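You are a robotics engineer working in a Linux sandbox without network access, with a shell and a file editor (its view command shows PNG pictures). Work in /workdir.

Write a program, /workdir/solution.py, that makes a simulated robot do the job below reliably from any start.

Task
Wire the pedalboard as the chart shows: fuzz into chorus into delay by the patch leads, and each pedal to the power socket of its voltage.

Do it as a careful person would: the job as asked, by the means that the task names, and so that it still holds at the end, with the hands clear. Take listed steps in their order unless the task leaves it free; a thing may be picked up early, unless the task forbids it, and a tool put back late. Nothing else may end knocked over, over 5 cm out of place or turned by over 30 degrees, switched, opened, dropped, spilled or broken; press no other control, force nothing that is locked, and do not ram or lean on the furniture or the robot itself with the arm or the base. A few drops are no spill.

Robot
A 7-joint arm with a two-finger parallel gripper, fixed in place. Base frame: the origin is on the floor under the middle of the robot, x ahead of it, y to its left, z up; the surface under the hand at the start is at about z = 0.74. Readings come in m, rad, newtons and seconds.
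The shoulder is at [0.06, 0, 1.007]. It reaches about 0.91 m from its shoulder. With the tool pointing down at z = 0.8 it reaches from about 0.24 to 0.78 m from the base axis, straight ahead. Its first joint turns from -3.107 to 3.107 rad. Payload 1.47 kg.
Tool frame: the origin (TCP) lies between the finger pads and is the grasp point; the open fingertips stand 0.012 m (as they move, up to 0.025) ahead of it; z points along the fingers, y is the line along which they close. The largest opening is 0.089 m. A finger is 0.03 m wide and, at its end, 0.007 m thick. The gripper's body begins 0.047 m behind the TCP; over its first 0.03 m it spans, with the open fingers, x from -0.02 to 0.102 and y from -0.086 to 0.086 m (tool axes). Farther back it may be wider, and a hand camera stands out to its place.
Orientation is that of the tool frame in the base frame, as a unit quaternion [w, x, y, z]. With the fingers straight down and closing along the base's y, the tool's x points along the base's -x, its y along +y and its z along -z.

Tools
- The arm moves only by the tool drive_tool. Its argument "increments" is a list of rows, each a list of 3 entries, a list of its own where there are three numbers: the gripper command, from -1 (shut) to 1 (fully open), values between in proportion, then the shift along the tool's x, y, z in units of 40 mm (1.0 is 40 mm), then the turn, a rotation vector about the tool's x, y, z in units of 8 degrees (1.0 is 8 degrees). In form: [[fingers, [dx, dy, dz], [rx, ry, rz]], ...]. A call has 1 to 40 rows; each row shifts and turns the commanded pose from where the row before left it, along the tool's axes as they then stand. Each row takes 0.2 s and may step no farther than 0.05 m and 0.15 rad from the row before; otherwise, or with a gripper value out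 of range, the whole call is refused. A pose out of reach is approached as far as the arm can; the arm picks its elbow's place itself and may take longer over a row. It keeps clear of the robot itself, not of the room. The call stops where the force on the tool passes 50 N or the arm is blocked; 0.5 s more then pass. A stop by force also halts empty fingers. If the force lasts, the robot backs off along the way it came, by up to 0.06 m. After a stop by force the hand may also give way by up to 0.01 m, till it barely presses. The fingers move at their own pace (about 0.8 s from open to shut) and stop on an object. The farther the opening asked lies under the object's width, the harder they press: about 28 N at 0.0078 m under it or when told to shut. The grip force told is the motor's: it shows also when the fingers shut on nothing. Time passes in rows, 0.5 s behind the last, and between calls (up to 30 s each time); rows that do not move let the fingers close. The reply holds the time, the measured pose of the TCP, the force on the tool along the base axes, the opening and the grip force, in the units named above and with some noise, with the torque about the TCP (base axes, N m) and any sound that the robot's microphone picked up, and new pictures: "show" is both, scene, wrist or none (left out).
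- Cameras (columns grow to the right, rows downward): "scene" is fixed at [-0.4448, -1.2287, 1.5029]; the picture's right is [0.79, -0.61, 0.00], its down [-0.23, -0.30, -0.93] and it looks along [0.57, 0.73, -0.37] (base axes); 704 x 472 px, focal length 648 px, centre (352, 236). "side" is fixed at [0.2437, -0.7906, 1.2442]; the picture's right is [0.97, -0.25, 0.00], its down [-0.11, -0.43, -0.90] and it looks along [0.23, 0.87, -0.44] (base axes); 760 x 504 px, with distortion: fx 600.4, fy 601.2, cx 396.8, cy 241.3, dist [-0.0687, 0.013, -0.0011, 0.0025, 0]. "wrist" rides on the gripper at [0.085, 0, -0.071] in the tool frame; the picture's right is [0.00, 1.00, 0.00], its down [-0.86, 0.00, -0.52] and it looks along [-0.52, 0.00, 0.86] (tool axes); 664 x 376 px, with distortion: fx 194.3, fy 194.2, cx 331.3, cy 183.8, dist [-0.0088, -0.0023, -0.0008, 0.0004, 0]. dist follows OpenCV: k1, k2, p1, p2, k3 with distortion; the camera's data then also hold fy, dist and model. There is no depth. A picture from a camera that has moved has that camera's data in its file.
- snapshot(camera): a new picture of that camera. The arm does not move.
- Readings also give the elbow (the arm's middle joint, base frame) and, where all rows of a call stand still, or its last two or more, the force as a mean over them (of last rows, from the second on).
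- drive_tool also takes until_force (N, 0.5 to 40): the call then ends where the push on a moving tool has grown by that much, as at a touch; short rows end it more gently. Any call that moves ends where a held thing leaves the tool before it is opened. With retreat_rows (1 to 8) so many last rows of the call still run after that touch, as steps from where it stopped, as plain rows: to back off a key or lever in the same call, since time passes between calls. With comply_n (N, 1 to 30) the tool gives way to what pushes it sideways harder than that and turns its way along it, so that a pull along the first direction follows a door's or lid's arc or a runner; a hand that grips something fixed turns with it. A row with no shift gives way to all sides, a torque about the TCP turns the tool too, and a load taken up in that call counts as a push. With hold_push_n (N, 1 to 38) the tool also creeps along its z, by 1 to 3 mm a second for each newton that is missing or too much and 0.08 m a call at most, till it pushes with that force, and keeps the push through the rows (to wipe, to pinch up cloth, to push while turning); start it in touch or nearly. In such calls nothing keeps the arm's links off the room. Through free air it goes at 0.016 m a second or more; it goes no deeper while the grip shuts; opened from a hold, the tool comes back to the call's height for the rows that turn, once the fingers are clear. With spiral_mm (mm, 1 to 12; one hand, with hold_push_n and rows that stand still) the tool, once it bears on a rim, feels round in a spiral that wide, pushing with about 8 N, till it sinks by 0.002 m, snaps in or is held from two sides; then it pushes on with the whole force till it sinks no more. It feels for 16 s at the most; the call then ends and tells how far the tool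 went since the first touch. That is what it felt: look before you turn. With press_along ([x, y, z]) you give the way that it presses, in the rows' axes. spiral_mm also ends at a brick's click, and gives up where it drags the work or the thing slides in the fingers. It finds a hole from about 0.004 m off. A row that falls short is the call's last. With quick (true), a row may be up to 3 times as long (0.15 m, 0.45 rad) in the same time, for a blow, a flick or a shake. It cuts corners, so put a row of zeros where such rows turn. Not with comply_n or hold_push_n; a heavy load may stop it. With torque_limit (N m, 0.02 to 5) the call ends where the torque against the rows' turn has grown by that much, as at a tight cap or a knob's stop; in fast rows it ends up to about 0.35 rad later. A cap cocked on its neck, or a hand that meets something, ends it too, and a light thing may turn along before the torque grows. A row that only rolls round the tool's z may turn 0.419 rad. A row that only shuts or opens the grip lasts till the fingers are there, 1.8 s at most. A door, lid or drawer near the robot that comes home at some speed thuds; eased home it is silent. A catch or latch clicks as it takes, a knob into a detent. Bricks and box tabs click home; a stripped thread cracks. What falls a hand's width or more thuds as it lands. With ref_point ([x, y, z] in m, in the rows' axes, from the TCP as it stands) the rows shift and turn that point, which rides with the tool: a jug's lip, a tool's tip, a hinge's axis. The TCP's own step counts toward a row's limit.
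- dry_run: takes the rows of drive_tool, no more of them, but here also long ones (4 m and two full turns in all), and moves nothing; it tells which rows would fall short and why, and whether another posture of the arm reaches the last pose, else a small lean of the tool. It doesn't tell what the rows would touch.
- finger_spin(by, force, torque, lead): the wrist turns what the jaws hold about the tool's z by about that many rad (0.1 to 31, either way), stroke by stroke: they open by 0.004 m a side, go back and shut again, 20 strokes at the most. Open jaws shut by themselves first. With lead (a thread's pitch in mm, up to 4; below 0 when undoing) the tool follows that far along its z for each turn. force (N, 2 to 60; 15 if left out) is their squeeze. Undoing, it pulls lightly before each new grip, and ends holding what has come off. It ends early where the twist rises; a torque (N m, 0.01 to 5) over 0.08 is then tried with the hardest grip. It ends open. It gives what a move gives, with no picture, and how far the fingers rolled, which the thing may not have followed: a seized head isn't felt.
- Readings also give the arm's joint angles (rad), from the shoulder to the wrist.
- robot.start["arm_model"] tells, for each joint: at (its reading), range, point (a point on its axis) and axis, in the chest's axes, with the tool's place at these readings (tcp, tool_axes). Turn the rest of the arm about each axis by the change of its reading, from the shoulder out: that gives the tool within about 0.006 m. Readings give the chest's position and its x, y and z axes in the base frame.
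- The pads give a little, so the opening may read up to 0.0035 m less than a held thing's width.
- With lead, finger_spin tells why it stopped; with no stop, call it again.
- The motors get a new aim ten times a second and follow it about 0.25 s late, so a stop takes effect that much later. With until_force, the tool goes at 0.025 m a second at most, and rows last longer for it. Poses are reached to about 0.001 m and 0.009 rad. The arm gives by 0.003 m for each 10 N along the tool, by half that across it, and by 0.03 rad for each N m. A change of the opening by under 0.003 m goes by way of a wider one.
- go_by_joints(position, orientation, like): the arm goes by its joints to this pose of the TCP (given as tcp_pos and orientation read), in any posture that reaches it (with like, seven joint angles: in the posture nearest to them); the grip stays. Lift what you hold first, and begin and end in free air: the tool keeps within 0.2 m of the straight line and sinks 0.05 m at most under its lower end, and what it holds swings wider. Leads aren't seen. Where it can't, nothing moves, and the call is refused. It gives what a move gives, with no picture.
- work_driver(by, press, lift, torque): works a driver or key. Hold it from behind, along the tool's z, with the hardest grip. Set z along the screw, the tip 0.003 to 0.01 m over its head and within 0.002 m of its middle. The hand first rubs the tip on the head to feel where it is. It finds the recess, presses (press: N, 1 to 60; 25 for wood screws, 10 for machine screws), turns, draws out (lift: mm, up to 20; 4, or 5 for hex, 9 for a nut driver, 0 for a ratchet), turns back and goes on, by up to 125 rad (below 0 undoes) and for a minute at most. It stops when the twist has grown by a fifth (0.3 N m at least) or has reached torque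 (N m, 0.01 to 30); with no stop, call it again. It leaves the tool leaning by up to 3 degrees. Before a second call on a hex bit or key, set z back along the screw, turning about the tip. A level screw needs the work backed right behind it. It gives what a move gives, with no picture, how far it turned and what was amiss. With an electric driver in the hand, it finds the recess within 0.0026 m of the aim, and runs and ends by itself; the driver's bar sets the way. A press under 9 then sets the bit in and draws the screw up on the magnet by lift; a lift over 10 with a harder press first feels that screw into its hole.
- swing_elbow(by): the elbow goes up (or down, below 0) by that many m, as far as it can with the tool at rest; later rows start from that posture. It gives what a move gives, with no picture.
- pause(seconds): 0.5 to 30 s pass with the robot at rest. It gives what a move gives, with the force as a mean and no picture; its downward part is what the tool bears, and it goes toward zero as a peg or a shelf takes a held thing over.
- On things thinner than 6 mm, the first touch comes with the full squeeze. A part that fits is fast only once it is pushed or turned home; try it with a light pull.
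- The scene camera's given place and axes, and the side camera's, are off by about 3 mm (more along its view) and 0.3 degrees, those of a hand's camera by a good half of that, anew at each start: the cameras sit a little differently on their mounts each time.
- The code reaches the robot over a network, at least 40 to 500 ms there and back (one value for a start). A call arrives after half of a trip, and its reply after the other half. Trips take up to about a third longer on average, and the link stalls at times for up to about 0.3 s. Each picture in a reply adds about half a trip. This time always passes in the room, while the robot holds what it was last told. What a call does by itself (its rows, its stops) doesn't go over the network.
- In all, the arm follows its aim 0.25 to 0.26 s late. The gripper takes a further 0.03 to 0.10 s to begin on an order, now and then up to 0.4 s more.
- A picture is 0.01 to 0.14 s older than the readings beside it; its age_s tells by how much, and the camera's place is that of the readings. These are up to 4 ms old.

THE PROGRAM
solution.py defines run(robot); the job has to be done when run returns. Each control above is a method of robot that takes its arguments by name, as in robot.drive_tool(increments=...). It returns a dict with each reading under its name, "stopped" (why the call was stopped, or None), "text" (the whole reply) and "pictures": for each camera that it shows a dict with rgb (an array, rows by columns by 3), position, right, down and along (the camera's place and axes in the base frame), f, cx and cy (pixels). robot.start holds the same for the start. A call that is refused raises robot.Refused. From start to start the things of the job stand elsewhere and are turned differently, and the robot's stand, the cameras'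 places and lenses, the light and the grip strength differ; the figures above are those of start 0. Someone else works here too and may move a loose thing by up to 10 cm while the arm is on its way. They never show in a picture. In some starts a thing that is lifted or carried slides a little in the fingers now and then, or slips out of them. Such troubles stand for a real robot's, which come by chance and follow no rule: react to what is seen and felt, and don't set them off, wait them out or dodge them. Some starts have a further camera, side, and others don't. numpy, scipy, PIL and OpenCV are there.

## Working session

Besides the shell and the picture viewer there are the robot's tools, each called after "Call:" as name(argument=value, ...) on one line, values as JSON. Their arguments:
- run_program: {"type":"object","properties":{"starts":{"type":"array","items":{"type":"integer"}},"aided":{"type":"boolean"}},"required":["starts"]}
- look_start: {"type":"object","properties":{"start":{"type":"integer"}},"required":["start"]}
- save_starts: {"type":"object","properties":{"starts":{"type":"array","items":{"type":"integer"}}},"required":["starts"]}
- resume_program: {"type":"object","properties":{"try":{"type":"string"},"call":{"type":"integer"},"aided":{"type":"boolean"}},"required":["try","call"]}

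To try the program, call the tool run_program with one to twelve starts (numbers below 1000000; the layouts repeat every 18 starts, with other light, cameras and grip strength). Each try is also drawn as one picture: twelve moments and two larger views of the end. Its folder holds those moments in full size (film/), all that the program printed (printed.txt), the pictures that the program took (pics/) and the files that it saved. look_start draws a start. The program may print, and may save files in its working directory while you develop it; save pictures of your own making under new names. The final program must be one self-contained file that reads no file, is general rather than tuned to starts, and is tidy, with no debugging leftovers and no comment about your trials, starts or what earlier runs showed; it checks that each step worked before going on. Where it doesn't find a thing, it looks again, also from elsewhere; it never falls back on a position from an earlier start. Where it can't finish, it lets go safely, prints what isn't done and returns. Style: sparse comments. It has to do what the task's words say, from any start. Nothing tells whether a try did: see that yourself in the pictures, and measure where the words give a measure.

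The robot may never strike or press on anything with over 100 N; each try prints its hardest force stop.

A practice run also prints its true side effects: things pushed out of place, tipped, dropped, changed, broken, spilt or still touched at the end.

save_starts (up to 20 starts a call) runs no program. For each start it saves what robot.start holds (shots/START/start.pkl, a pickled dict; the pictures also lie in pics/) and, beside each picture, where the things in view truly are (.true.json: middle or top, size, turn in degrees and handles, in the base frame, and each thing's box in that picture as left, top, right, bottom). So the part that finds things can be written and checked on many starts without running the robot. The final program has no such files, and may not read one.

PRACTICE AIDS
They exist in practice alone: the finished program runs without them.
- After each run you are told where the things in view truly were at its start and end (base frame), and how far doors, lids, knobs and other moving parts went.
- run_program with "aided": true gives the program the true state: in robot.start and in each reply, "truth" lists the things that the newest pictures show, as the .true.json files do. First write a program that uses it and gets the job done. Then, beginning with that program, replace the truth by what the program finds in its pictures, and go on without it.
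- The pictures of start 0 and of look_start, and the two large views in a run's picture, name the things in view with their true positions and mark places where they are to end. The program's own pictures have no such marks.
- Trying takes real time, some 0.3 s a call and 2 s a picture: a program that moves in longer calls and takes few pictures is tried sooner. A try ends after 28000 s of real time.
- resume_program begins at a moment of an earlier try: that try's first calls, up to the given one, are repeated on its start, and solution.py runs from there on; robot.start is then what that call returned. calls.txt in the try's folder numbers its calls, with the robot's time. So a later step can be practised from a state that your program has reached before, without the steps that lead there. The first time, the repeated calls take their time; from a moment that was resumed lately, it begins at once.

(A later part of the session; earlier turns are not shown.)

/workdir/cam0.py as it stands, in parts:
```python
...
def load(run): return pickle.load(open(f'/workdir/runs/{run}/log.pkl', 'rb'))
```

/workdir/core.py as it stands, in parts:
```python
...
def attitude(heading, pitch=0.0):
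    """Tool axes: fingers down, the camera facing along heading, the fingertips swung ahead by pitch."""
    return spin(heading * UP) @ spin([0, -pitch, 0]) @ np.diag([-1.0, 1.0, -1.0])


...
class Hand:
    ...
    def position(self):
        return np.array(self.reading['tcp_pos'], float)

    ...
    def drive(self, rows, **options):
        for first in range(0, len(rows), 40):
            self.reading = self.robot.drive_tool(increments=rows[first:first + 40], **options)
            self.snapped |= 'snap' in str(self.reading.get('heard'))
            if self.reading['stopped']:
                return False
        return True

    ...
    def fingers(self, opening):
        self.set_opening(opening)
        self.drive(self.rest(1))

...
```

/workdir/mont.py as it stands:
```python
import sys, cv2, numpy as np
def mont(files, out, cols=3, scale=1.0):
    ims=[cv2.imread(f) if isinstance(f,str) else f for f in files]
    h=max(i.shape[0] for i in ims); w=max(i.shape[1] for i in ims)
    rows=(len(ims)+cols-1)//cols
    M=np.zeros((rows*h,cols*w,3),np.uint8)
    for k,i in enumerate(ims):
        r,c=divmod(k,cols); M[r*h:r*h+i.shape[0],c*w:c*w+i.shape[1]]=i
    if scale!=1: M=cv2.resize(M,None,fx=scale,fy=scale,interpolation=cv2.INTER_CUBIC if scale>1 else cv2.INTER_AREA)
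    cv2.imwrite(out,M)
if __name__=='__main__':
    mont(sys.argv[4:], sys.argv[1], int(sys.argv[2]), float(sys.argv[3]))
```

View /workdir/tmp/m.png

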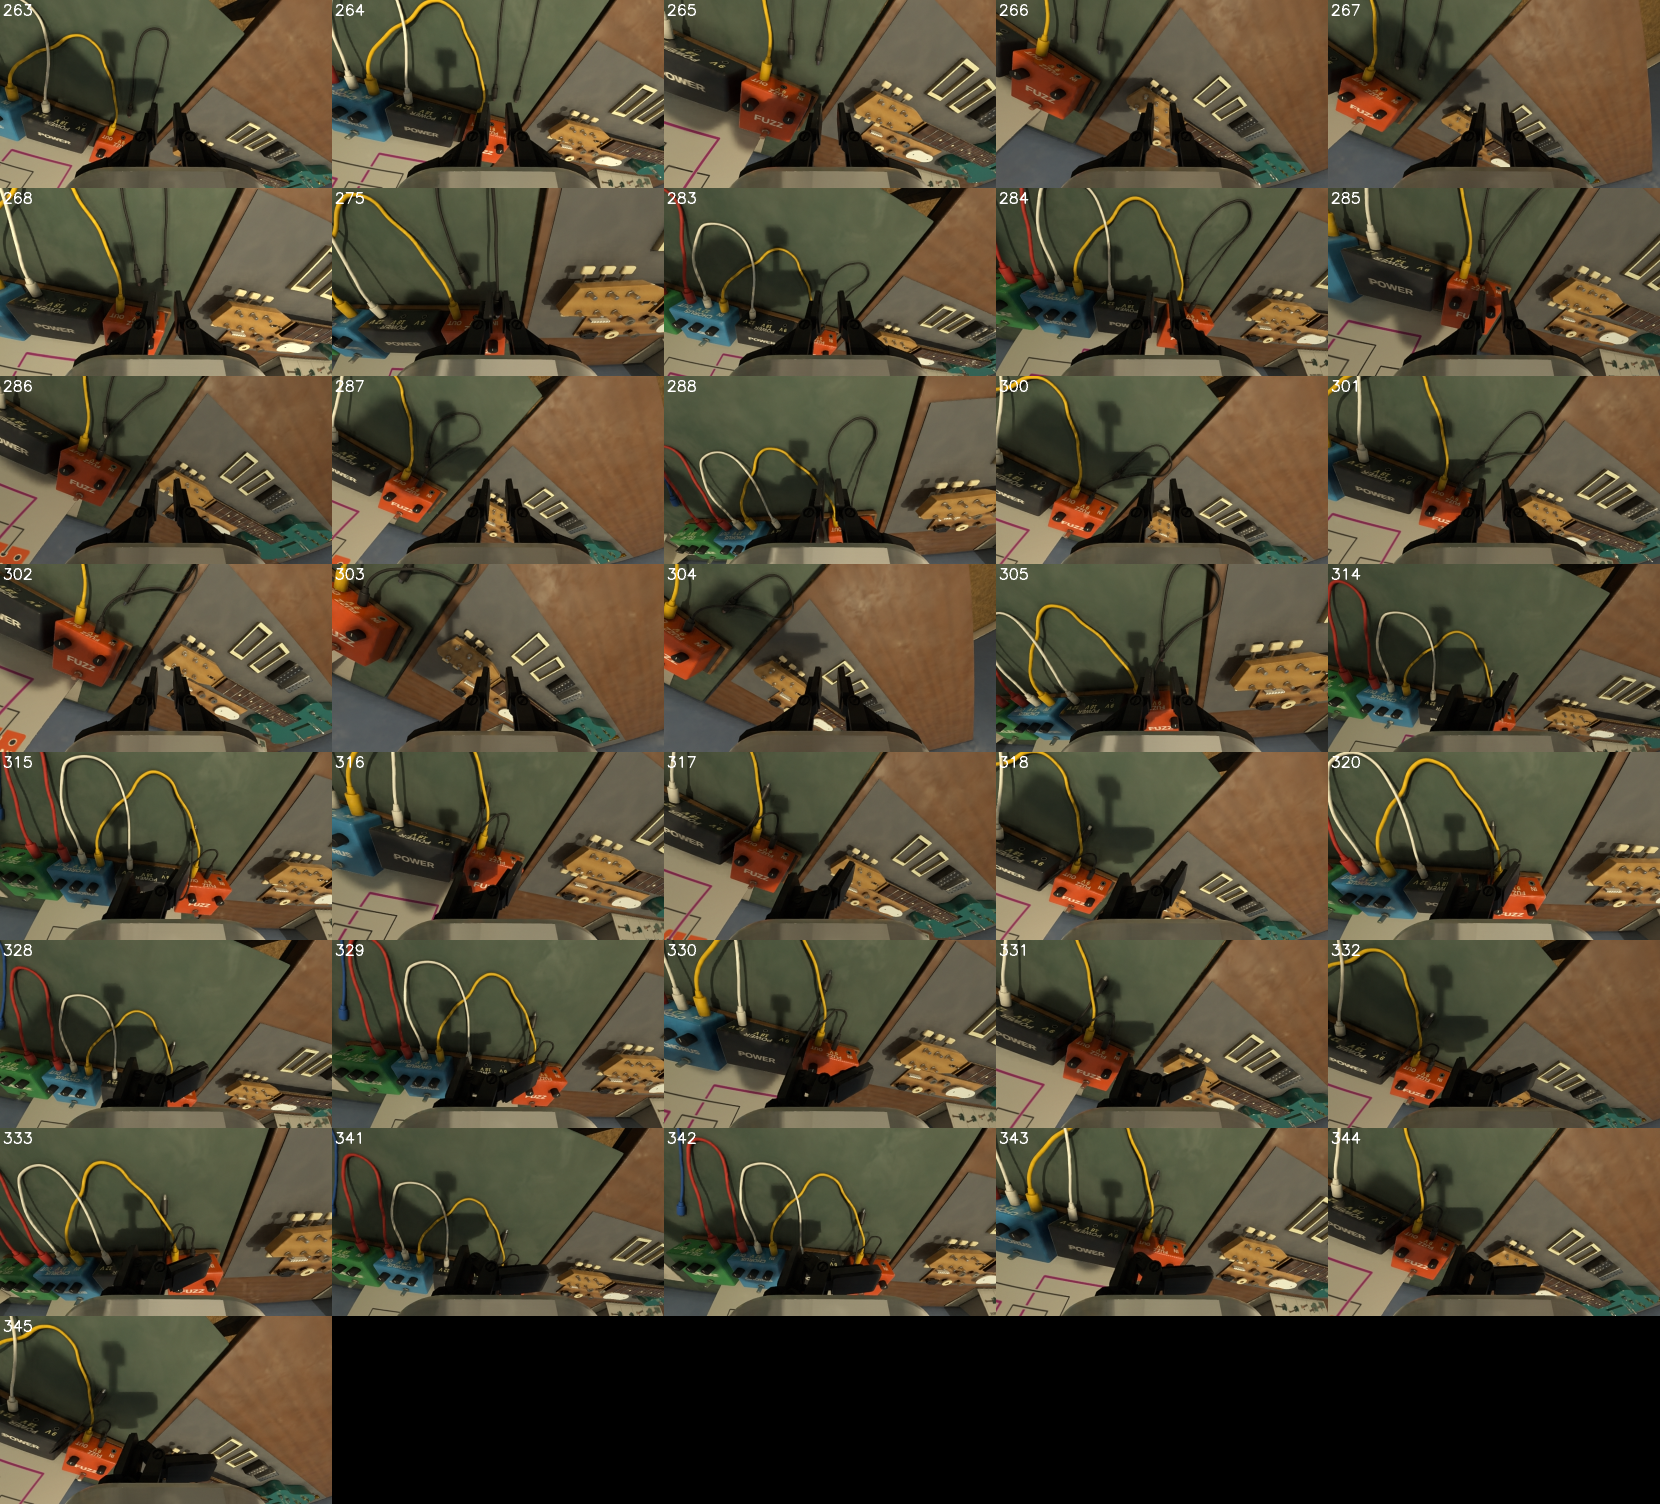

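```bash
cd /workdir && python3 - <<'EOF'
import cv2,json,numpy as np
from mont import mont
ims=[]
for n in (284,288,301,302,305,314):
    im=cv2.imread(f'runs/016_start108/pics/{n}_wrist.png').astype(np.float32)
    im=(255*(im/255)**0.55).astype(np.uint8)
    j=json.load(open(f'runs/016_start108/pics/{n}_wrist.json')); print(n,j['position'],j['right'])
    ims.append(im[:,120:560])
mont(ims,'tmp/m.png',3,1.45)
EOF
sed -n 285,365p runs/016_start108/calls.txt | awk '{printf "%s:%s%s ", $1,$2,($4=="drive_tool"?"":"("$4")")}'
```

```text
284 [0.4198, 0.0796, 0.9349] [-0.2155, 0.9765, -0.0007]
288 [0.3496, 0.1527, 0.9077] [0.0984, 0.9951, 0.0003]
301 [0.3973, 0.1789, 0.9336] [-0.4683, 0.8836, -0.0018]
302 [0.4573, 0.2635, 0.9692] [-0.5481, 0.8364, 0.0026]
305 [0.407, 0.2096, 0.9064] [0.1129, 0.9936, 0.0003]
314 [0.3189, 0.0844, 0.9351] [-0.309, 0.9511, 0.0005]
285:813.3 286:818.9 287:824.4 288:833.0 289:834.4 290:836.2 291:837.9 292:839.5 293:841.4 294:842.8 295:846.8 296:849.9 297:850.8 298:851.8 299:853.6 300:859.2 301:864.7 302:873.3 303:874.7 304:876.5 305:878.0 306:879.6 307:881.5 308:882.9 309:886.7 310:889.7 311:890.7 312:891.7 313:892.7 314:894.4 315:900.0 316:905.6 317:914.2 318:915.5 319:917.4 320:918.8 321:920.5 322:922.3 323:923.7 324:927.5 325:930.4 326:931.4 327:933.2 328:938.7 329:944.3 330:952.9 331:954.3 332:956.1 333:957.5 334:959.2 335:961.0 336:962.5 337:966.1 338:969.2 339:970.2 340:971.2 341:973.1 342:978.7 343:984.2 344:992.8 345:994.2 346:996.0 347:997.5 348:999.1 349:1001.0 350:1002.4 351:1006.3 352:1009.4 353:1011.2 354:1016.8 355:1022.3 356:1030.9 357:1032.3 358:1034.1 359:1035.6 360:1037.2 361:1039.1 362:1040.5 363:1044.6 364:1047.8 365:1048.7 
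```

View /workdir/tmp/m.png

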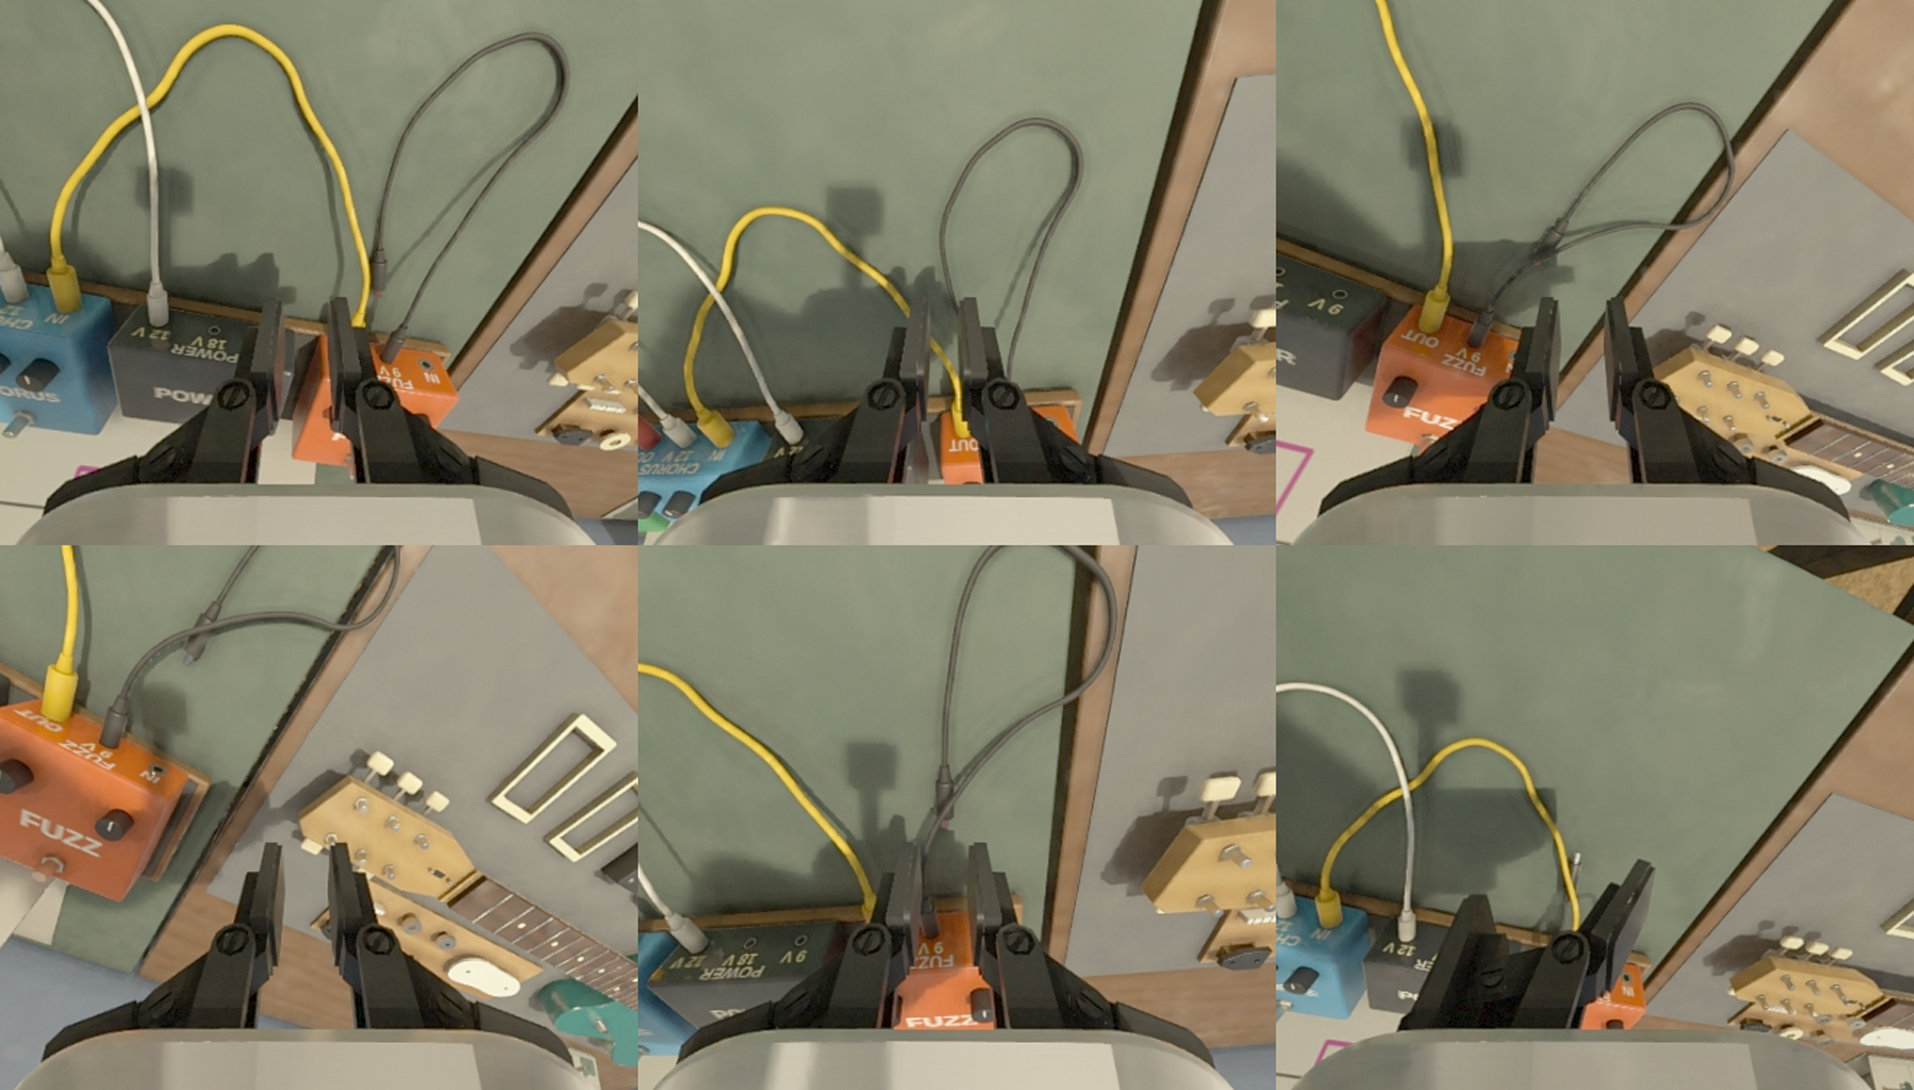

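```bash
cd /workdir && cat > dev7.py <<'EOF'
import numpy as np, cv2
def run(robot):
    r=robot.start
    print({k:v for k,v in r.items() if k not in('pictures','arm_model','truth','text')})
    r=robot.drive_tool(increments=[[2*r['opening']/0.089-1,[0,0,0],[0,0,0]]],show='both')
    print(r['text'])
    for t in r.get('truth',[]):
        if 'black' in t['name']: print(t)
EOF
echo "from dev7 import run" > solution.py; grep -n "" runs/016_start108/calls.txt | sed -n '241p;246p'
```

```text
241:241 683.2 s drive_tool
246:246 691.7 s drive_tool
```

Call:
resume_program(try="016_start108", call=241, aided=true)

```text
start 108: the program crashed; ended at 683 s after 0 calls; force stops 0; side effects: none; picture: runs/017_start108/film.png
truly, at the start (base frame, m): yellow patch lead middle [0.376, 0.001, 0.743]; yellow patch plug middle [0.479, 0.079, 0.747], turned -64.0 degrees; yellow patch plug middle [0.501, 0.032, 0.747], turned -64.0 degrees; red patch lead middle [0.328, -0.113, 0.743]; red patch plug middle [0.457, -0.109, 0.747], turned -100.0 degrees; red patch plug middle [0.448, -0.161, 0.747], turned -100.0 degrees; black power lead middle [0.4, 0.16, 0.742]; black power plug middle [0.502, 0.214, 0.746], turned -75.0 degrees; black power plug middle [0.515, 0.164, 0.746], turned -75.0 degrees; white power lead middle [0.426, -0.101, 0.743]; white power plug middle [0.53, -0.05, 0.746], turned -81.0 degrees; white power plug middle [0.538, -0.102, 0.746], turned -81.0 degrees; blue power lead middle [0.399, -0.224, 0.742]; blue power plug middle [0.505, -0.269, 0.746], turned -126.0 degrees; blue power plug middle [0.474, -0.311, 0.746], turned -126.0 degrees; pickup ring middle [0.422, 0.487, 0.746], turned -87.0 degrees
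truly, at the end (base frame, m): yellow patch lead middle [0.46, 0.043, 0.76]; yellow patch plug middle [0.574, 0.145, 0.778], turned -90.0 degrees; yellow patch plug middle [0.573, -0.06, 0.778], turned -91.0 degrees; red patch lead middle [0.448, -0.16, 0.76]; red patch plug middle [0.573, -0.13, 0.778], turned -90.0 degrees; red patch plug middle [0.572, -0.19, 0.778], turned -90.0 degrees; black power lead middle [0.438, 0.18, 0.752]; black power plug middle [0.566, 0.18, 0.778], turned -90.0 degrees; black power plug middle [0.523, 0.16, 0.746], turned -72.0 degrees; white power lead middle [0.458, -0.056, 0.761]; white power plug middle [0.565, 0.003, 0.778], turned -90.0 degrees; white power plug middle [0.565, -0.095, 0.778], turned -91.0 degrees; blue power lead middle [0.389, -0.244, 0.742]; blue power plug middle [0.505, -0.269, 0.746], turned -121.0 degrees; blue power plug middle [0.475, -0.315, 0.746], turned -106.0 degrees; pedalboard middle [0.648, -0.026, 0.781], turned -90.0 degrees
Traceback (most recent call last):
  File "solution.py", line 1, in <module>
    from dev7 import run
ModuleNotFoundError: No module named 'dev7'
```

```bash
cd /workdir; cat solution_dev_stub.py; cat solution.py; sed -n 236,285p runs/016_start108/calls.txt | awk '{printf "%s:%s(%.1f) ", $1,$2,$2-p; p=$2}'; echo; sed -n 1,40p dev1.py
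```

```text
import sys; sys.path.insert(0,'/workdir')
import dev3
run=dev3.quiet(dev3.run)
from dev7 import run
236:671.8(671.8) 237:673.5(1.7) 238:675.1(1.6) 239:677.0(1.9) 240:678.7(1.7) 241:683.2(4.5) 242:686.3(3.1) 243:687.3(1.0) 244:688.2(0.9) 245:690.7(2.5) 246:691.7(1.0) 247:700.1(8.4) 248:700.9(0.8) 249:701.9(1.0) 250:710.4(8.5) 251:711.8(1.4) 252:714.1(2.3) 253:715.7(1.6) 254:717.4(1.7) 255:719.2(1.8) 256:720.9(1.7) 257:725.7(4.8) 258:728.8(3.1) 259:729.8(1.0) 260:731.8(2.0) 261:737.4(5.6) 262:743.4(6.0) 263:749.0(5.6) 264:756.1(7.1) 265:758.0(1.9) 266:759.7(1.7) 267:761.3(1.6) 268:763.2(1.9) 269:764.8(1.6) 270:768.9(4.1) 271:771.8(2.9) 272:772.8(1.0) 273:774.7(1.9) 274:780.3(5.6) 275:785.9(5.6) 276:794.5(8.6) 277:795.8(1.3) 278:797.7(1.9) 279:799.4(1.7) 280:801.0(1.6) 281:802.8(1.8) 282:804.3(1.5) 283:808.4(4.1) 284:811.5(3.1) 285:813.3(1.8) 
import pickle, time
from core import *
KINDS={'patch':dict(r=0.007,front=0.006,pin=0.030),'power':dict(r=0.006,front=0.0135,pin=0.0095)}
LINKS=[('yellow','patch','fuzz OUT','chorus IN'),('red','patch','chorus OUT','delay IN'),('black','power','fuzz 9V','power 9V'),
       ('white','power','power 12V','chorus 12V'),('blue','power','power 18V','delay 18V')]
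class Rec:
    def __init__(s,robot): s.r=robot; s.start=robot.start; s.Refused=robot.Refused; s.log=[('start',robot.start)]; s.tag=''
    def __getattr__(s,n):
        def f(**k):
            out=getattr(s.r,n)(**k)
            if n!='dry_run': s.log.append((s.tag,out))
            return out
        return f
def axis_of(t):
    y=np.radians(t['yaw']+90); ti=np.radians(t['tilt'])
    return np.array([np.cos(y)*np.sin(ti),np.sin(y)*np.sin(ti),-np.cos(ti)])
class Job:
    def __init__(s,robot):
        s.robot=robot; s.hand=Hand(robot)
    def pose(s,x,y,z,turn=0,pitch=0): return s.board.point([x,y,z]),attitude(s.board.heading+turn,pitch)
    def safe(s,side): return s.pose(-0.16,0,0.24,side*0.3)
    def survey(s):
        h=s.hand; s.robot.tag='survey'
        s.board=spot_board([View(p) for p in s.robot.start['pictures'].values()])
        stations=[s.pose(-0.09,0.15,0.11,0,0.3),s.pose(-0.09,-0.1,0.11,-0.1,0.3),s.pose(-0.05,-0.17,0.07,-0.1),s.pose(-0.06,-0.05,0.07,-0.7),s.pose(-0.08,0.05,0.1,-0.6,0.4),s.pose(-0.06,0.05,0.07,0.25),s.pose(-0.05,0.2,0.07,0)]
        print('prepare',h.prepare(stations,s.safe))
        h.travel(s.pose(-0.13,0,0.18,-0.1)); v=h.look(); b=spot_board([v]); print('rough',s.board.origin,s.board.heading,b.origin,b.heading); s.board=b
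        views=[]
        for x,y,z,t,p in [(-0.11,0.15,0.11,0,0.3),(-0.11,-0.1,0.11,-0.1,0.3)]:
            h.travel(s.pose(x,y,z,t,p)); views.append(h.look())
        s.board=match_sockets(views,s.board); print('match',s.board.origin,s.board.heading)
        for x,y,z,t,p in [(-0.05,-0.17,0.07,-0.1,0),(-0.06,-0.05,0.07,-0.7,0),(-0.08,0.05,0.1,-0.6,0.4),(-0.06,0.05,0.07,0.25,0),(-0.05,0.2,0.07,0,0)]:
            h.travel(s.pose(x,y,z,t,p)); views.append(h.look()); print('   J',h.reading['joint angles'])
        for reach in (0.005,0.002):
            seen=[sight_sockets(View(v.picture,h.mount),s.board,reach) for v in views]
            s.board,h.mount,miss=fit_board(views,seen,s.board)
            print('fit',s.board.origin.round(4),round(np.degrees(s.board.heading),2),(h.mount*1000).round(2),[len(x) for x in seen],np.percentile(miss,[50,90]).round(2))
    def plugs(s,colour):
        return [t for t in s.hand.reading.get('truth',[]) if t['name'].startswith(colour) and 'plug' in t['name']]
    def overview(s):
```

```bash
cd /workdir && cat > dev7.py <<'EOF'
import numpy as np, cv2
def show(r):
    print(r['text'][:900].replace('\n',' | '))
    for t in r.get('truth',[]):
        if 'black' in t['name'] and 'plug' in t['name']: print('   ',t['centre'],t.get('yaw'),t.get('tilt'))
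def run(robot):
    r=robot.start
    show(r)
    c=2*0.021/0.089-1
    r=robot.drive_tool(increments=[[c,[0,0,0],[0,0,0]]],show='both'); show(r)
    r=robot.drive_tool(increments=[[-1,[0,0,0],[0,0,0]]],show='both'); show(r)
    r=robot.drive_tool(increments=[[-1,[0,0,0],[0,0,0]]],show='both'); show(r)
EOF
printf "import sys; sys.path.insert(0,'/workdir')\nfrom dev7 import run\n" > solution.py
```

```text
(no output)
```

Call:
resume_program(try="016_start108", call=260, aided=true)

```text
start 108: the program ran to its end; ended at 739 s after 3 calls; force stops 0; side effects: power plug black b is still touched; power lead black is still touched; picture: runs/018_start108/film.png
truly, at the start (base frame, m): yellow patch lead middle [0.376, 0.001, 0.743]; yellow patch plug middle [0.479, 0.079, 0.747], turned -64.0 degrees; yellow patch plug middle [0.501, 0.032, 0.747], turned -64.0 degrees; red patch lead middle [0.328, -0.113, 0.743]; red patch plug middle [0.457, -0.109, 0.747], turned -100.0 degrees; red patch plug middle [0.448, -0.161, 0.747], turned -100.0 degrees; black power lead middle [0.4, 0.16, 0.742]; black power plug middle [0.502, 0.214, 0.746], turned -75.0 degrees; black power plug middle [0.515, 0.164, 0.746], turned -75.0 degrees; white power lead middle [0.426, -0.101, 0.743]; white power plug middle [0.53, -0.05, 0.746], turned -81.0 degrees; white power plug middle [0.538, -0.102, 0.746], turned -81.0 degrees; blue power lead middle [0.399, -0.224, 0.742]; blue power plug middle [0.505, -0.269, 0.746], turned -126.0 degrees; blue power plug middle [0.474, -0.311, 0.746], turned -126.0 degrees; pickup ring middle [0.422, 0.487, 0.746], turned -87.0 degrees
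truly, at the end (base frame, m): yellow patch lead middle [0.46, 0.043, 0.76]; yellow patch plug middle [0.574, 0.145, 0.778], turned -90.0 degrees; yellow patch plug middle [0.573, -0.06, 0.778], turned -91.0 degrees; red patch lead middle [0.448, -0.16, 0.76]; red patch plug middle [0.573, -0.13, 0.778], turned -90.0 degrees; red patch plug middle [0.572, -0.19, 0.778], turned -90.0 degrees; black power lead middle [0.439, 0.228, 0.747]; black power plug middle [0.566, 0.18, 0.778], turned -92.0 degrees; black power plug middle [0.493, 0.2, 0.746], turned -97.0 degrees; white power lead middle [0.458, -0.056, 0.761]; white power plug middle [0.565, 0.003, 0.778], turned -90.0 degrees; white power plug middle [0.565, -0.095, 0.778], turned -91.0 degrees; blue power lead middle [0.389, -0.244, 0.742]; blue power plug middle [0.505, -0.269, 0.746], turned -121.0 degrees; blue power plug middle [0.475, -0.315, 0.746], turned -106.0 degrees; pedalboard middle [0.648, -0.026, 0.781], turned -90.0 degrees
time: 731.8 | tcp_pos: [0.4853, 0.2016, 0.7682] | orientation: [0.001, 0.057, 0.998, 0.004] | wrist_force: [0.3, 0.0, 1.0] | moment: [0.0, 0.07, 0.03] | opening: 0.0209 | grip_force: 0.1 | joint angles: [-0.552, 0.627, 1.002, 2.194, -0.803, 0.745, -2.028] | elbow: [0.2469, -0.062, 1.2283] | joints allow a turn about the tool's z of: [6.283, -1.222] | chest position: [0.0002, 0.0001, 1.007] | chest axes: [[1.0, 0.0, 0.0], [0.0, 1.0, 0.0], [0.0, 0.0, 1.0]] | stopped in row 6: the force on the tool changed by as much as was asked; the commanded pose now lies on the row's line, as far along as the tool got
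    [0.566, 0.18, 0.778] -92.0 91
    [0.493, 0.197, 0.746] -96.0 90
time: 732.6 | tcp_pos: [0.4845, 0.2009, 0.7687] | orientation: [0.001, 0.057, 0.998, 0.003] | wrist_force: [0.4, 0.2, 0.2] | mean force: [0.14, 0.15, 1.27] | moment: [0.01, 0.02, 0.0] | opening: 0.0209 | grip_force: 0.7 | joint angles: [-0.555, 0.623, 1.004, 2.199, -0.803, 0.744, -2.028] | elbow: [0.247, -0.0633, 1.229] | joints allow a turn about the tool's z of: [6.283, -1.222] | chest position: [0.0002, 0.0001, 1.007] | chest axes: [[1.0, 0.0, 0.0], [0.0, 1.0, 0.0], [0.0, 0.0, 1.0]]
    [0.566, 0.18, 0.778] -92.0 91
    [0.493, 0.196, 0.746] -97.0 90
time: 738.2 | tcp_pos: [0.4844, 0.2011, 0.7683] | orientation: [0.0, 0.058, 0.998, 0.004] | wrist_force: [1.1, -0.3, 2.7] | mean force: [0.01, 0.82, 1.8] | moment: [0.03, 0.08, -0.19] | opening: 0.012 | grip_force: 27.8 | joint angles: [-0.553, 0.625, 1.002, 2.197, -0.801, 0.744, -2.026] | elbow: [0.2491, -0.0654, 1.2267] | joints allow a turn about the tool's z of: [6.283, -1.222] | chest position: [0.0002, 0.0001, 1.007] | chest axes: [[1.0, 0.0, 0.0], [0.0, 1.0, 0.0], [0.0, 0.0, 1.0]]
    [0.566, 0.18, 0.778] -92.0 91
    [0.493, 0.2, 0.746] -97.0 90
time: 739.1 | tcp_pos: [0.4845, 0.2011, 0.7682] | orientation: [0.0, 0.058, 0.998, 0.004] | wrist_force: [0.1, -1.1, 2.8] | mean force: [-0.05, 0.51, 1.76] | moment: [0.03, 0.09, -0.15] | opening: 0.012 | grip_force: 28.5 | joint angles: [-0.553, 0.625, 1.002, 2.197, -0.801, 0.744, -2.026] | elbow: [0.2491, -0.0654, 1.2267] | joints allow a turn about the tool's z of: [6.283, -1.222] | chest position: [0.0002, 0.0001, 1.007] | chest axes: [[1.0, 0.0, 0.0], [0.0, 1.0, 0.0], [0.0, 0.0, 1.0]]
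    [0.566, 0.18, 0.778] -92.0 91
    [0.493, 0.2, 0.746] -97.0 90
```

```bash
cd /workdir && ls runs/018_start108/pics | grep png; python3 - <<'EOF'
import cv2,glob,numpy as np
from mont import mont
ims=[]
for f in sorted(glob.glob('runs/018_start108/pics/*_wrist.png'))[-3:]:
    im=cv2.imread(f).astype(np.float32)
    im=(255*(im/255)**0.5).astype(np.uint8)
    ims.append(im[60:376,220:450])
mont(ims,'tmp/m.png',3,2.6)
EOF
```

```text
312_scene.png
312_wrist.png
313_scene.png
313_wrist.png
314_scene.png
314_wrist.png
```

View /workdir/tmp/m.png

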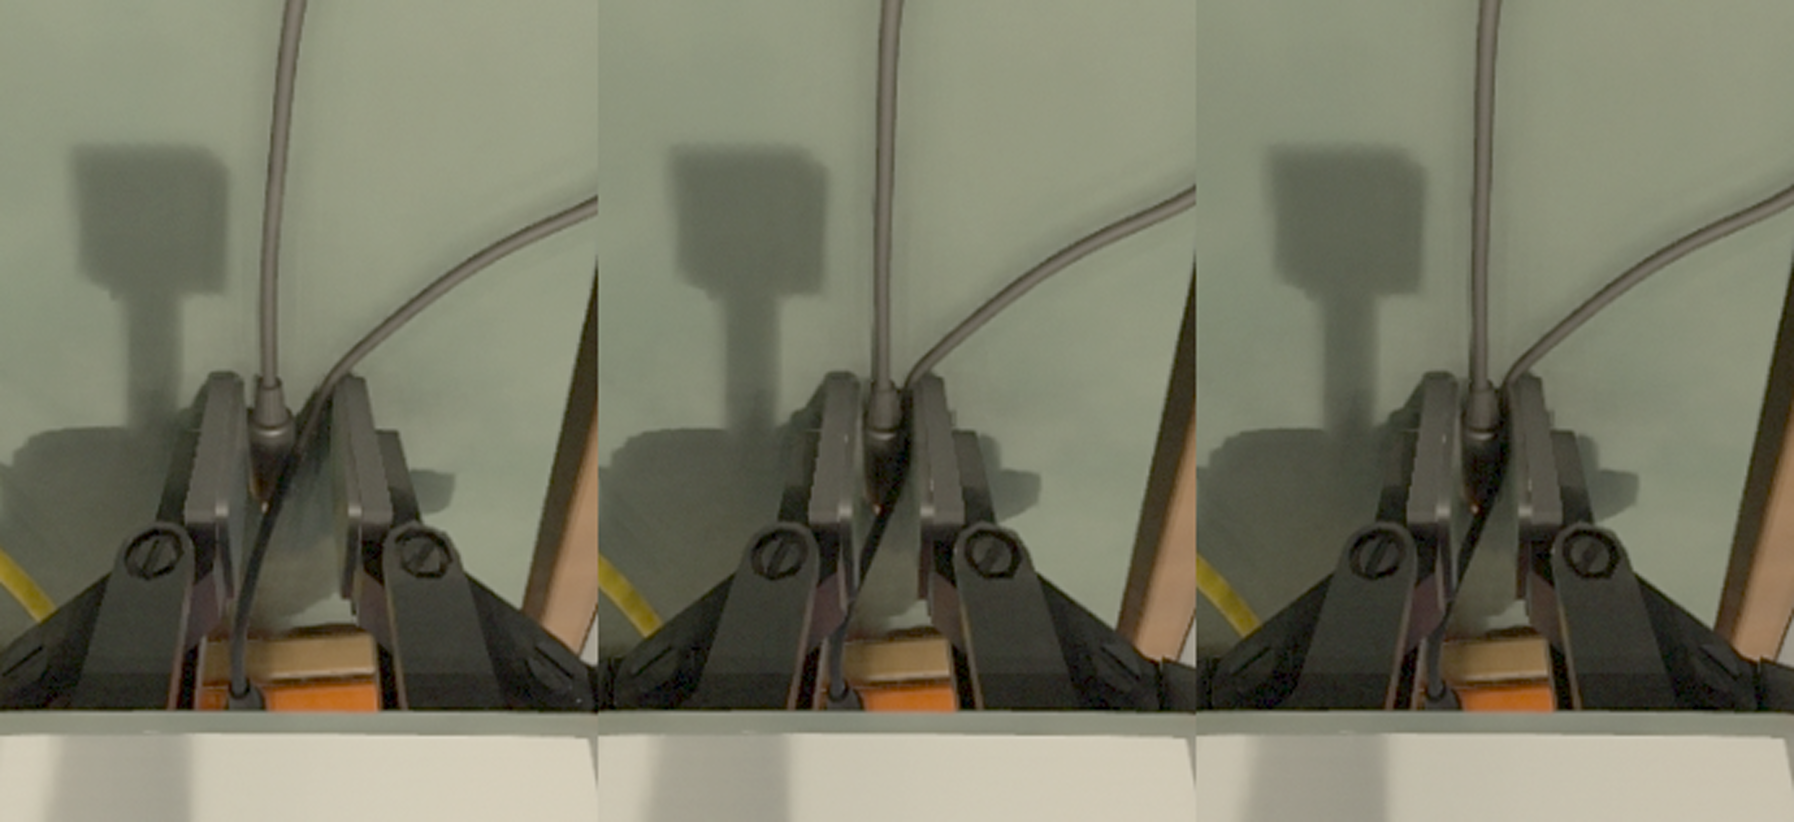

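```bash
cd /workdir && cat > dev7.py <<'EOF'
import numpy as np, cv2
def show(r):
    print({k:r.get(k) for k in ('time','tcp_pos','wrist_force','moment','opening','grip_force','stopped','heard')})
    for t in r.get('truth',[]):
        if 'black' in t['name'] and 'plug' in t['name']: print('   ',t['centre'],t.get('yaw'),t.get('tilt'))
def run(robot):
    r=robot.start
    show(r)
    Z=[0,0,0]
    r=robot.drive_tool(increments=[[-1,Z,Z]],show='both'); show(r)
    r=robot.drive_tool(increments=[[-0.5,[0,0,-0.25],Z]]*8,show='wrist'); show(r)
    for c in (1,1,-0.5,1,-1,0):
        r=robot.drive_tool(increments=[[c,Z,Z]],show='wrist'); show(r)
EOF
```

```text
(no output)
```

Call:
resume_program(try="016_start108", call=262, aided=true)

```text
start 108: the program ran to its end; ended at 775 s after 8 calls; force stops 0; side effects: none; picture: runs/019_start108/film.png
truly, at the start (base frame, m): yellow patch lead middle [0.376, 0.001, 0.743]; yellow patch plug middle [0.479, 0.079, 0.747], turned -64.0 degrees; yellow patch plug middle [0.501, 0.032, 0.747], turned -64.0 degrees; red patch lead middle [0.328, -0.113, 0.743]; red patch plug middle [0.457, -0.109, 0.747], turned -100.0 degrees; red patch plug middle [0.448, -0.161, 0.747], turned -100.0 degrees; black power lead middle [0.4, 0.16, 0.742]; black power plug middle [0.502, 0.214, 0.746], turned -75.0 degrees; black power plug middle [0.515, 0.164, 0.746], turned -75.0 degrees; white power lead middle [0.426, -0.101, 0.743]; white power plug middle [0.53, -0.05, 0.746], turned -81.0 degrees; white power plug middle [0.538, -0.102, 0.746], turned -81.0 degrees; blue power lead middle [0.399, -0.224, 0.742]; blue power plug middle [0.505, -0.269, 0.746], turned -126.0 degrees; blue power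 plug middle [0.474, -0.311, 0.746], turned -126.0 degrees; pickup ring middle [0.422, 0.487, 0.746], turned -87.0 degrees
truly, at the end (base frame, m): yellow patch lead middle [0.46, 0.043, 0.759]; yellow patch plug middle [0.574, 0.145, 0.778], turned -90.0 degrees; yellow patch plug middle [0.573, -0.06, 0.778], turned -91.0 degrees; red patch lead middle [0.448, -0.16, 0.76]; red patch plug middle [0.573, -0.13, 0.778], turned -90.0 degrees; red patch plug middle [0.572, -0.19, 0.778], turned -90.0 degrees; black power lead middle [0.562, 0.134, 0.786]; black power plug middle [0.566, 0.18, 0.778], turned -89.0 degrees; black power plug middle [0.489, 0.129, 0.751], turned 151.0 degrees; white power lead middle [0.458, -0.057, 0.761]; white power plug middle [0.565, 0.003, 0.778], turned -90.0 degrees; white power plug middle [0.565, -0.095, 0.778], turned -91.0 degrees; blue power lead middle [0.389, -0.244, 0.742]; blue power plug middle [0.505, -0.269, 0.746], turned -121.0 degrees; blue power plug middle [0.475, -0.315, 0.746], turned -106.0 degrees; pedalboard middle [0.648, -0.026, 0.781], turned -90.0 degrees
{'time': 743.4, 'tcp_pos': [0.5074, 0.1421, 0.8236], 'wrist_force': [0.1, 0.3, -0.5], 'moment': [-0.04, 0.03, 0.03], 'opening': 0.0001, 'grip_force': 0.1, 'stopped': "stopped in row 27: the force on the tool changed by as much as was asked; the commanded pose now lies on the row's line, as far along as the tool got", 'heard': None}
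    [0.566, 0.18, 0.778] -89.0 90
    [0.511, 0.13, 0.76] 148.0 29
{'time': 744.1, 'tcp_pos': [0.5074, 0.1424, 0.8238], 'wrist_force': [0.0, -0.7, 0.1], 'moment': [-0.01, 0.02, 0.02], 'opening': 0.0001, 'grip_force': 0.0, 'stopped': None, 'heard': None}
    [0.566, 0.18, 0.778] -89.0 90
    [0.493, 0.128, 0.751] 150.0 65
{'time': 746.4, 'tcp_pos': [0.5073, 0.143, 0.9048], 'wrist_force': [-0.4, -0.6, -0.1], 'moment': [0.03, -0.01, 0.0], 'opening': 0.0001, 'grip_force': 0.1, 'stopped': None, 'heard': None}
    [0.566, 0.18, 0.778] -89.0 90
    [0.489, 0.129, 0.751] 151.0 66
{'time': 752.0, 'tcp_pos': [0.5072, 0.1434, 0.9047], 'wrist_force': [0.5, 0.0, -0.1], 'moment': [-0.01, -0.02, 0.02], 'opening': 0.0001, 'grip_force': 0.0, 'stopped': None, 'heard': None}
    [0.566, 0.18, 0.778] -89.0 90
    [0.489, 0.129, 0.751] 151.0 66
{'time': 752.9, 'tcp_pos': [0.5072, 0.1434, 0.9047], 'wrist_force': [0.0, -1.0, 1.2], 'moment': [-0.02, 0.03, -0.01], 'opening': 0.0001, 'grip_force': 0.2, 'stopped': None, 'heard': None}
    [0.566, 0.18, 0.778] -89.0 90
    [0.489, 0.129, 0.751] 151.0 66
{'time': 758.5, 'tcp_pos': [0.5072, 0.1434, 0.9047], 'wrist_force': [-0.5, -0.4, -0.1], 'moment': [-0.03, 0.02, 0.0], 'opening': 0.0001, 'grip_force': 0.0, 'stopped': None, 'heard': None}
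    [0.566, 0.18, 0.778] -89.0 90
    [0.489, 0.129, 0.751] 151.0 66
{'time': 764.1, 'tcp_pos': [0.5072, 0.1434, 0.9047], 'wrist_force': [-0.7, -0.3, 0.1], 'moment': [0.02, -0.01, 0.01], 'opening': 0.0001, 'grip_force': 0.0, 'stopped': None, 'heard': None}
    [0.566, 0.18, 0.778] -89.0 90
    [0.489, 0.129, 0.751] 151.0 66
{'time': 769.7, 'tcp_pos': [0.5072, 0.1434, 0.9047], 'wrist_force': [0.3, 0.9, -0.5], 'moment': [0.02, -0.01, -0.01], 'opening': 0.0001, 'grip_force': 0.0, 'stopped': None, 'heard': None}
    [0.566, 0.18, 0.778] -89.0 90
    [0.489, 0.129, 0.751] 151.0 66
{'time': 775.3, 'tcp_pos': [0.5072, 0.1434, 0.9047], 'wrist_force': [0.4, 0.6, -0.5], 'moment': [-0.02, 0.03, -0.01], 'opening': 0.0001, 'grip_force': 0.1, 'stopped': None, 'heard': None}
    [0.566, 0.18, 0.778] -89.0 90
    [0.489, 0.129, 0.751] 151.0 66
```

```bash
cd /workdir && cat > dev7.py <<'EOF'
import numpy as np, cv2
from core import *
def show(r):
    print(*[r.get(k) for k in ('time','tcp_pos','wrist_force','moment','opening','grip_force')],(r['stopped'] or '')[:20],[ (t['centre'],t.get('yaw')) for t in r.get('truth',[]) if 'black' in t['name'] and 'plug' in t['name']][1:])
class R:
    def __init__(s,r): s.r=r; s.start=dict(r.start)
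    def __getattr__(s,n): return getattr(s.r,n)
def run(robot):
    h=Hand.__new__(Hand); h.robot=robot; h.reading=robot.start; h.snapped=False; h.command=-1
    h.fingers(0); show(h.reading)
    rows=h.rows([(np.r_[h.position[:2],0.825],h.axes),(np.array([0.514,0.123,0.825]),attitude(0))],0.005)
    for i in range(0,len(rows),3):
        h.drive(rows[i:i+3],until_force=5,show='wrist'); show(h.reading)
EOF
```

```text
(no output)
```

Call:
resume_program(try="016_start108", call=260, aided=true)

```text
start 108: the program ran to its end; ended at 749 s after 11 calls; force stops 0; side effects: power plug black b is still touched; power lead black is still touched; picture: runs/020_start108/film.png
truly, at the start (base frame, m): yellow patch lead middle [0.376, 0.001, 0.743]; yellow patch plug middle [0.479, 0.079, 0.747], turned -64.0 degrees; yellow patch plug middle [0.501, 0.032, 0.747], turned -64.0 degrees; red patch lead middle [0.328, -0.113, 0.743]; red patch plug middle [0.457, -0.109, 0.747], turned -100.0 degrees; red patch plug middle [0.448, -0.161, 0.747], turned -100.0 degrees; black power lead middle [0.4, 0.16, 0.742]; black power plug middle [0.502, 0.214, 0.746], turned -75.0 degrees; black power plug middle [0.515, 0.164, 0.746], turned -75.0 degrees; white power lead middle [0.426, -0.101, 0.743]; white power plug middle [0.53, -0.05, 0.746], turned -81.0 degrees; white power plug middle [0.538, -0.102, 0.746], turned -81.0 degrees; blue power lead middle [0.399, -0.224, 0.742]; blue power plug middle [0.505, -0.269, 0.746], turned -126.0 degrees; blue power plug middle [0.474, -0.311, 0.746], turned -126.0 degrees; pickup ring middle [0.422, 0.487, 0.746], turned -87.0 degrees
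truly, at the end (base frame, m): yellow patch lead middle [0.46, 0.043, 0.76]; yellow patch plug middle [0.574, 0.145, 0.778], turned -90.0 degrees; yellow patch plug middle [0.573, -0.06, 0.778], turned -91.0 degrees; red patch lead middle [0.448, -0.16, 0.76]; red patch plug middle [0.573, -0.13, 0.778], turned -90.0 degrees; red patch plug middle [0.572, -0.19, 0.778], turned -90.0 degrees; black power lead middle [0.461, 0.146, 0.792]; black power plug middle [0.566, 0.177, 0.779], turned -82.0 degrees; black power plug middle [0.52, 0.132, 0.793], turned -90.0 degrees; white power lead middle [0.458, -0.056, 0.761]; white power plug middle [0.565, 0.003, 0.778], turned -90.0 degrees; white power plug middle [0.565, -0.095, 0.778], turned -91.0 degrees; blue power lead middle [0.389, -0.244, 0.742]; blue power plug middle [0.505, -0.269, 0.746], turned -121.0 degrees; blue power plug middle [0.475, -0.315, 0.746], turned -106.0 degrees; pedalboard middle [0.648, -0.026, 0.781], turned -90.0 degrees
737.4 [0.4844, 0.2009, 0.7685] [0.1, -0.6, 0.9] [0.04, 0.02, -0.07] 0.012 27.2  [([0.492, 0.199, 0.748], -96.0)]
738.5 [0.4834, 0.2009, 0.7816] [-0.2, 0.8, -0.1] [0.02, 0.02, -0.08] 0.012 28.3  [([0.492, 0.199, 0.761], -96.0)]
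739.8 [0.4835, 0.2017, 0.7954] [-0.6, -0.4, -0.6] [-0.01, 0.07, -0.09] 0.012 28.5  [([0.492, 0.2, 0.775], -96.0)]
741.0 [0.4845, 0.2011, 0.8102] [0.3, -0.7, -0.2] [0.01, 0.06, -0.09] 0.012 28.1  [([0.493, 0.2, 0.789], -96.0)]
742.2 [0.4845, 0.2008, 0.8234] [3.5, -1.5, -2.8] [0.03, 0.03, -0.13] 0.012 28.0  [([0.493, 0.199, 0.802], -97.0)]
743.4 [0.4898, 0.1876, 0.8242] [-0.2, -0.7, -1.1] [-0.01, 0.04, -0.08] 0.012 27.7  [([0.498, 0.186, 0.803], -95.0)]
744.6 [0.4944, 0.1741, 0.824] [0.2, 0.5, -0.2] [0.02, 0.03, -0.08] 0.012 28.3  [([0.502, 0.173, 0.803], -94.0)]
745.9 [0.4997, 0.1603, 0.8236] [-0.2, 0.8, -2.1] [0.02, 0.03, -0.09] 0.012 27.7  [([0.508, 0.159, 0.803], -93.0)]
747.1 [0.5055, 0.1465, 0.8235] [0.2, 2.7, -1.6] [0.08, 0.07, -0.08] 0.012 28.2  [([0.514, 0.146, 0.802], -92.0)]
748.4 [0.5077, 0.1405, 0.8241] [0.2, 0.4, -0.1] [0.0, 0.0, 0.01] 0.0114 27.3 stopped in row 3: th [([0.517, 0.14, 0.792], -91.0)]
749.4 [0.5107, 0.1317, 0.8247] [-0.6, 0.8, -0.8] [0.01, -0.01, 0.05] 0.0114 27.9  [([0.52, 0.132, 0.793], -90.0)]
```

```bash
cd /workdir && cp final.py solution.py; cat t14.py; echo ------; cat ds.py; echo -----; grep -h "seat \|laid" runs/01[235]_start*/notes.txt | grep -o "open [0-9.]* z [-0-9.]*" | awk '{k=($2>10?"body":"cable"); printf "%s %.0f\n",k,$4}' | sort | uniq -c
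```

```text
import sys
from ds import *
def show(p,t0,t1,col):
    log,b,m=load(p)
    for i,(t,r) in enumerate(log):
        if t=='note': continue
        if t0<r['time']<t1:
            s=''
            if r.get('pictures') and 'truth' in r:
                T=true_plugs(r,col)
                if T:
                    n,a=min(T,key=lambda t:np.linalg.norm(t[0]-r['tcp_pos'])); s='nose %s axis %s'%(np.round(b.local(n)*1000,1),np.round(a@b.axes,2))
            print(i,t[:6],r['time'],np.round(b.local(r['tcp_pos'])*1000,1),np.round(np.array(r['wrist_force'])@b.axes,1),np.round(np.array(r['moment'])@b.axes,2),r['opening'],r.get('heard') or '',(r['stopped'] or '')[8:17],s)
if __name__=='__main__': show(sys.argv[1],float(sys.argv[2]),float(sys.argv[3]),sys.argv[4])
------
import pickle
from core import *
from dev1 import axis_of
def load(p):
    d=pickle.load(open(f'/workdir/runs/{p}/log.pkl','rb'))
    x,y,z,h=d['board']; b=Board(x,y,h,z)
    return d['log'],b,d['mount']
RUNS=['007_start0','008_start2','008_start8','008_start15']
def shots(p):
    log,b,m=load(p)
    return [(i,tag,View(r['pictures']['wrist'],m),r) for i,(tag,r) in enumerate(log) if r.get('pictures') and 'wrist' in r['pictures']],b
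def pose_of(r):
    w,x,y,z=r['orientation']; return np.array(r['tcp_pos']),Rotation.from_quat([x,y,z,w]).as_matrix()
def sight(v,b,r): return Sight(v,b,*pose_of(r),r['opening'])
FRONT={'patch':0.006,'power':0.0135}
def true_plugs(r,colour):
    return [(np.array(t['centre'])+axis_of(t)*FRONT[t['name'].split()[1]],axis_of(t)) for t in r['truth'] if t['name'].startswith(colour) and 'plug' in t['name']]
-----
      2 body -0
     18 body 0
    125 body 1
     94 body 2
      8 body 3
      5 body 4
      4 cable -0
      1 cable -1
     42 cable 0
     55 cable 1
     14 cable 2
      2 cable 4
```

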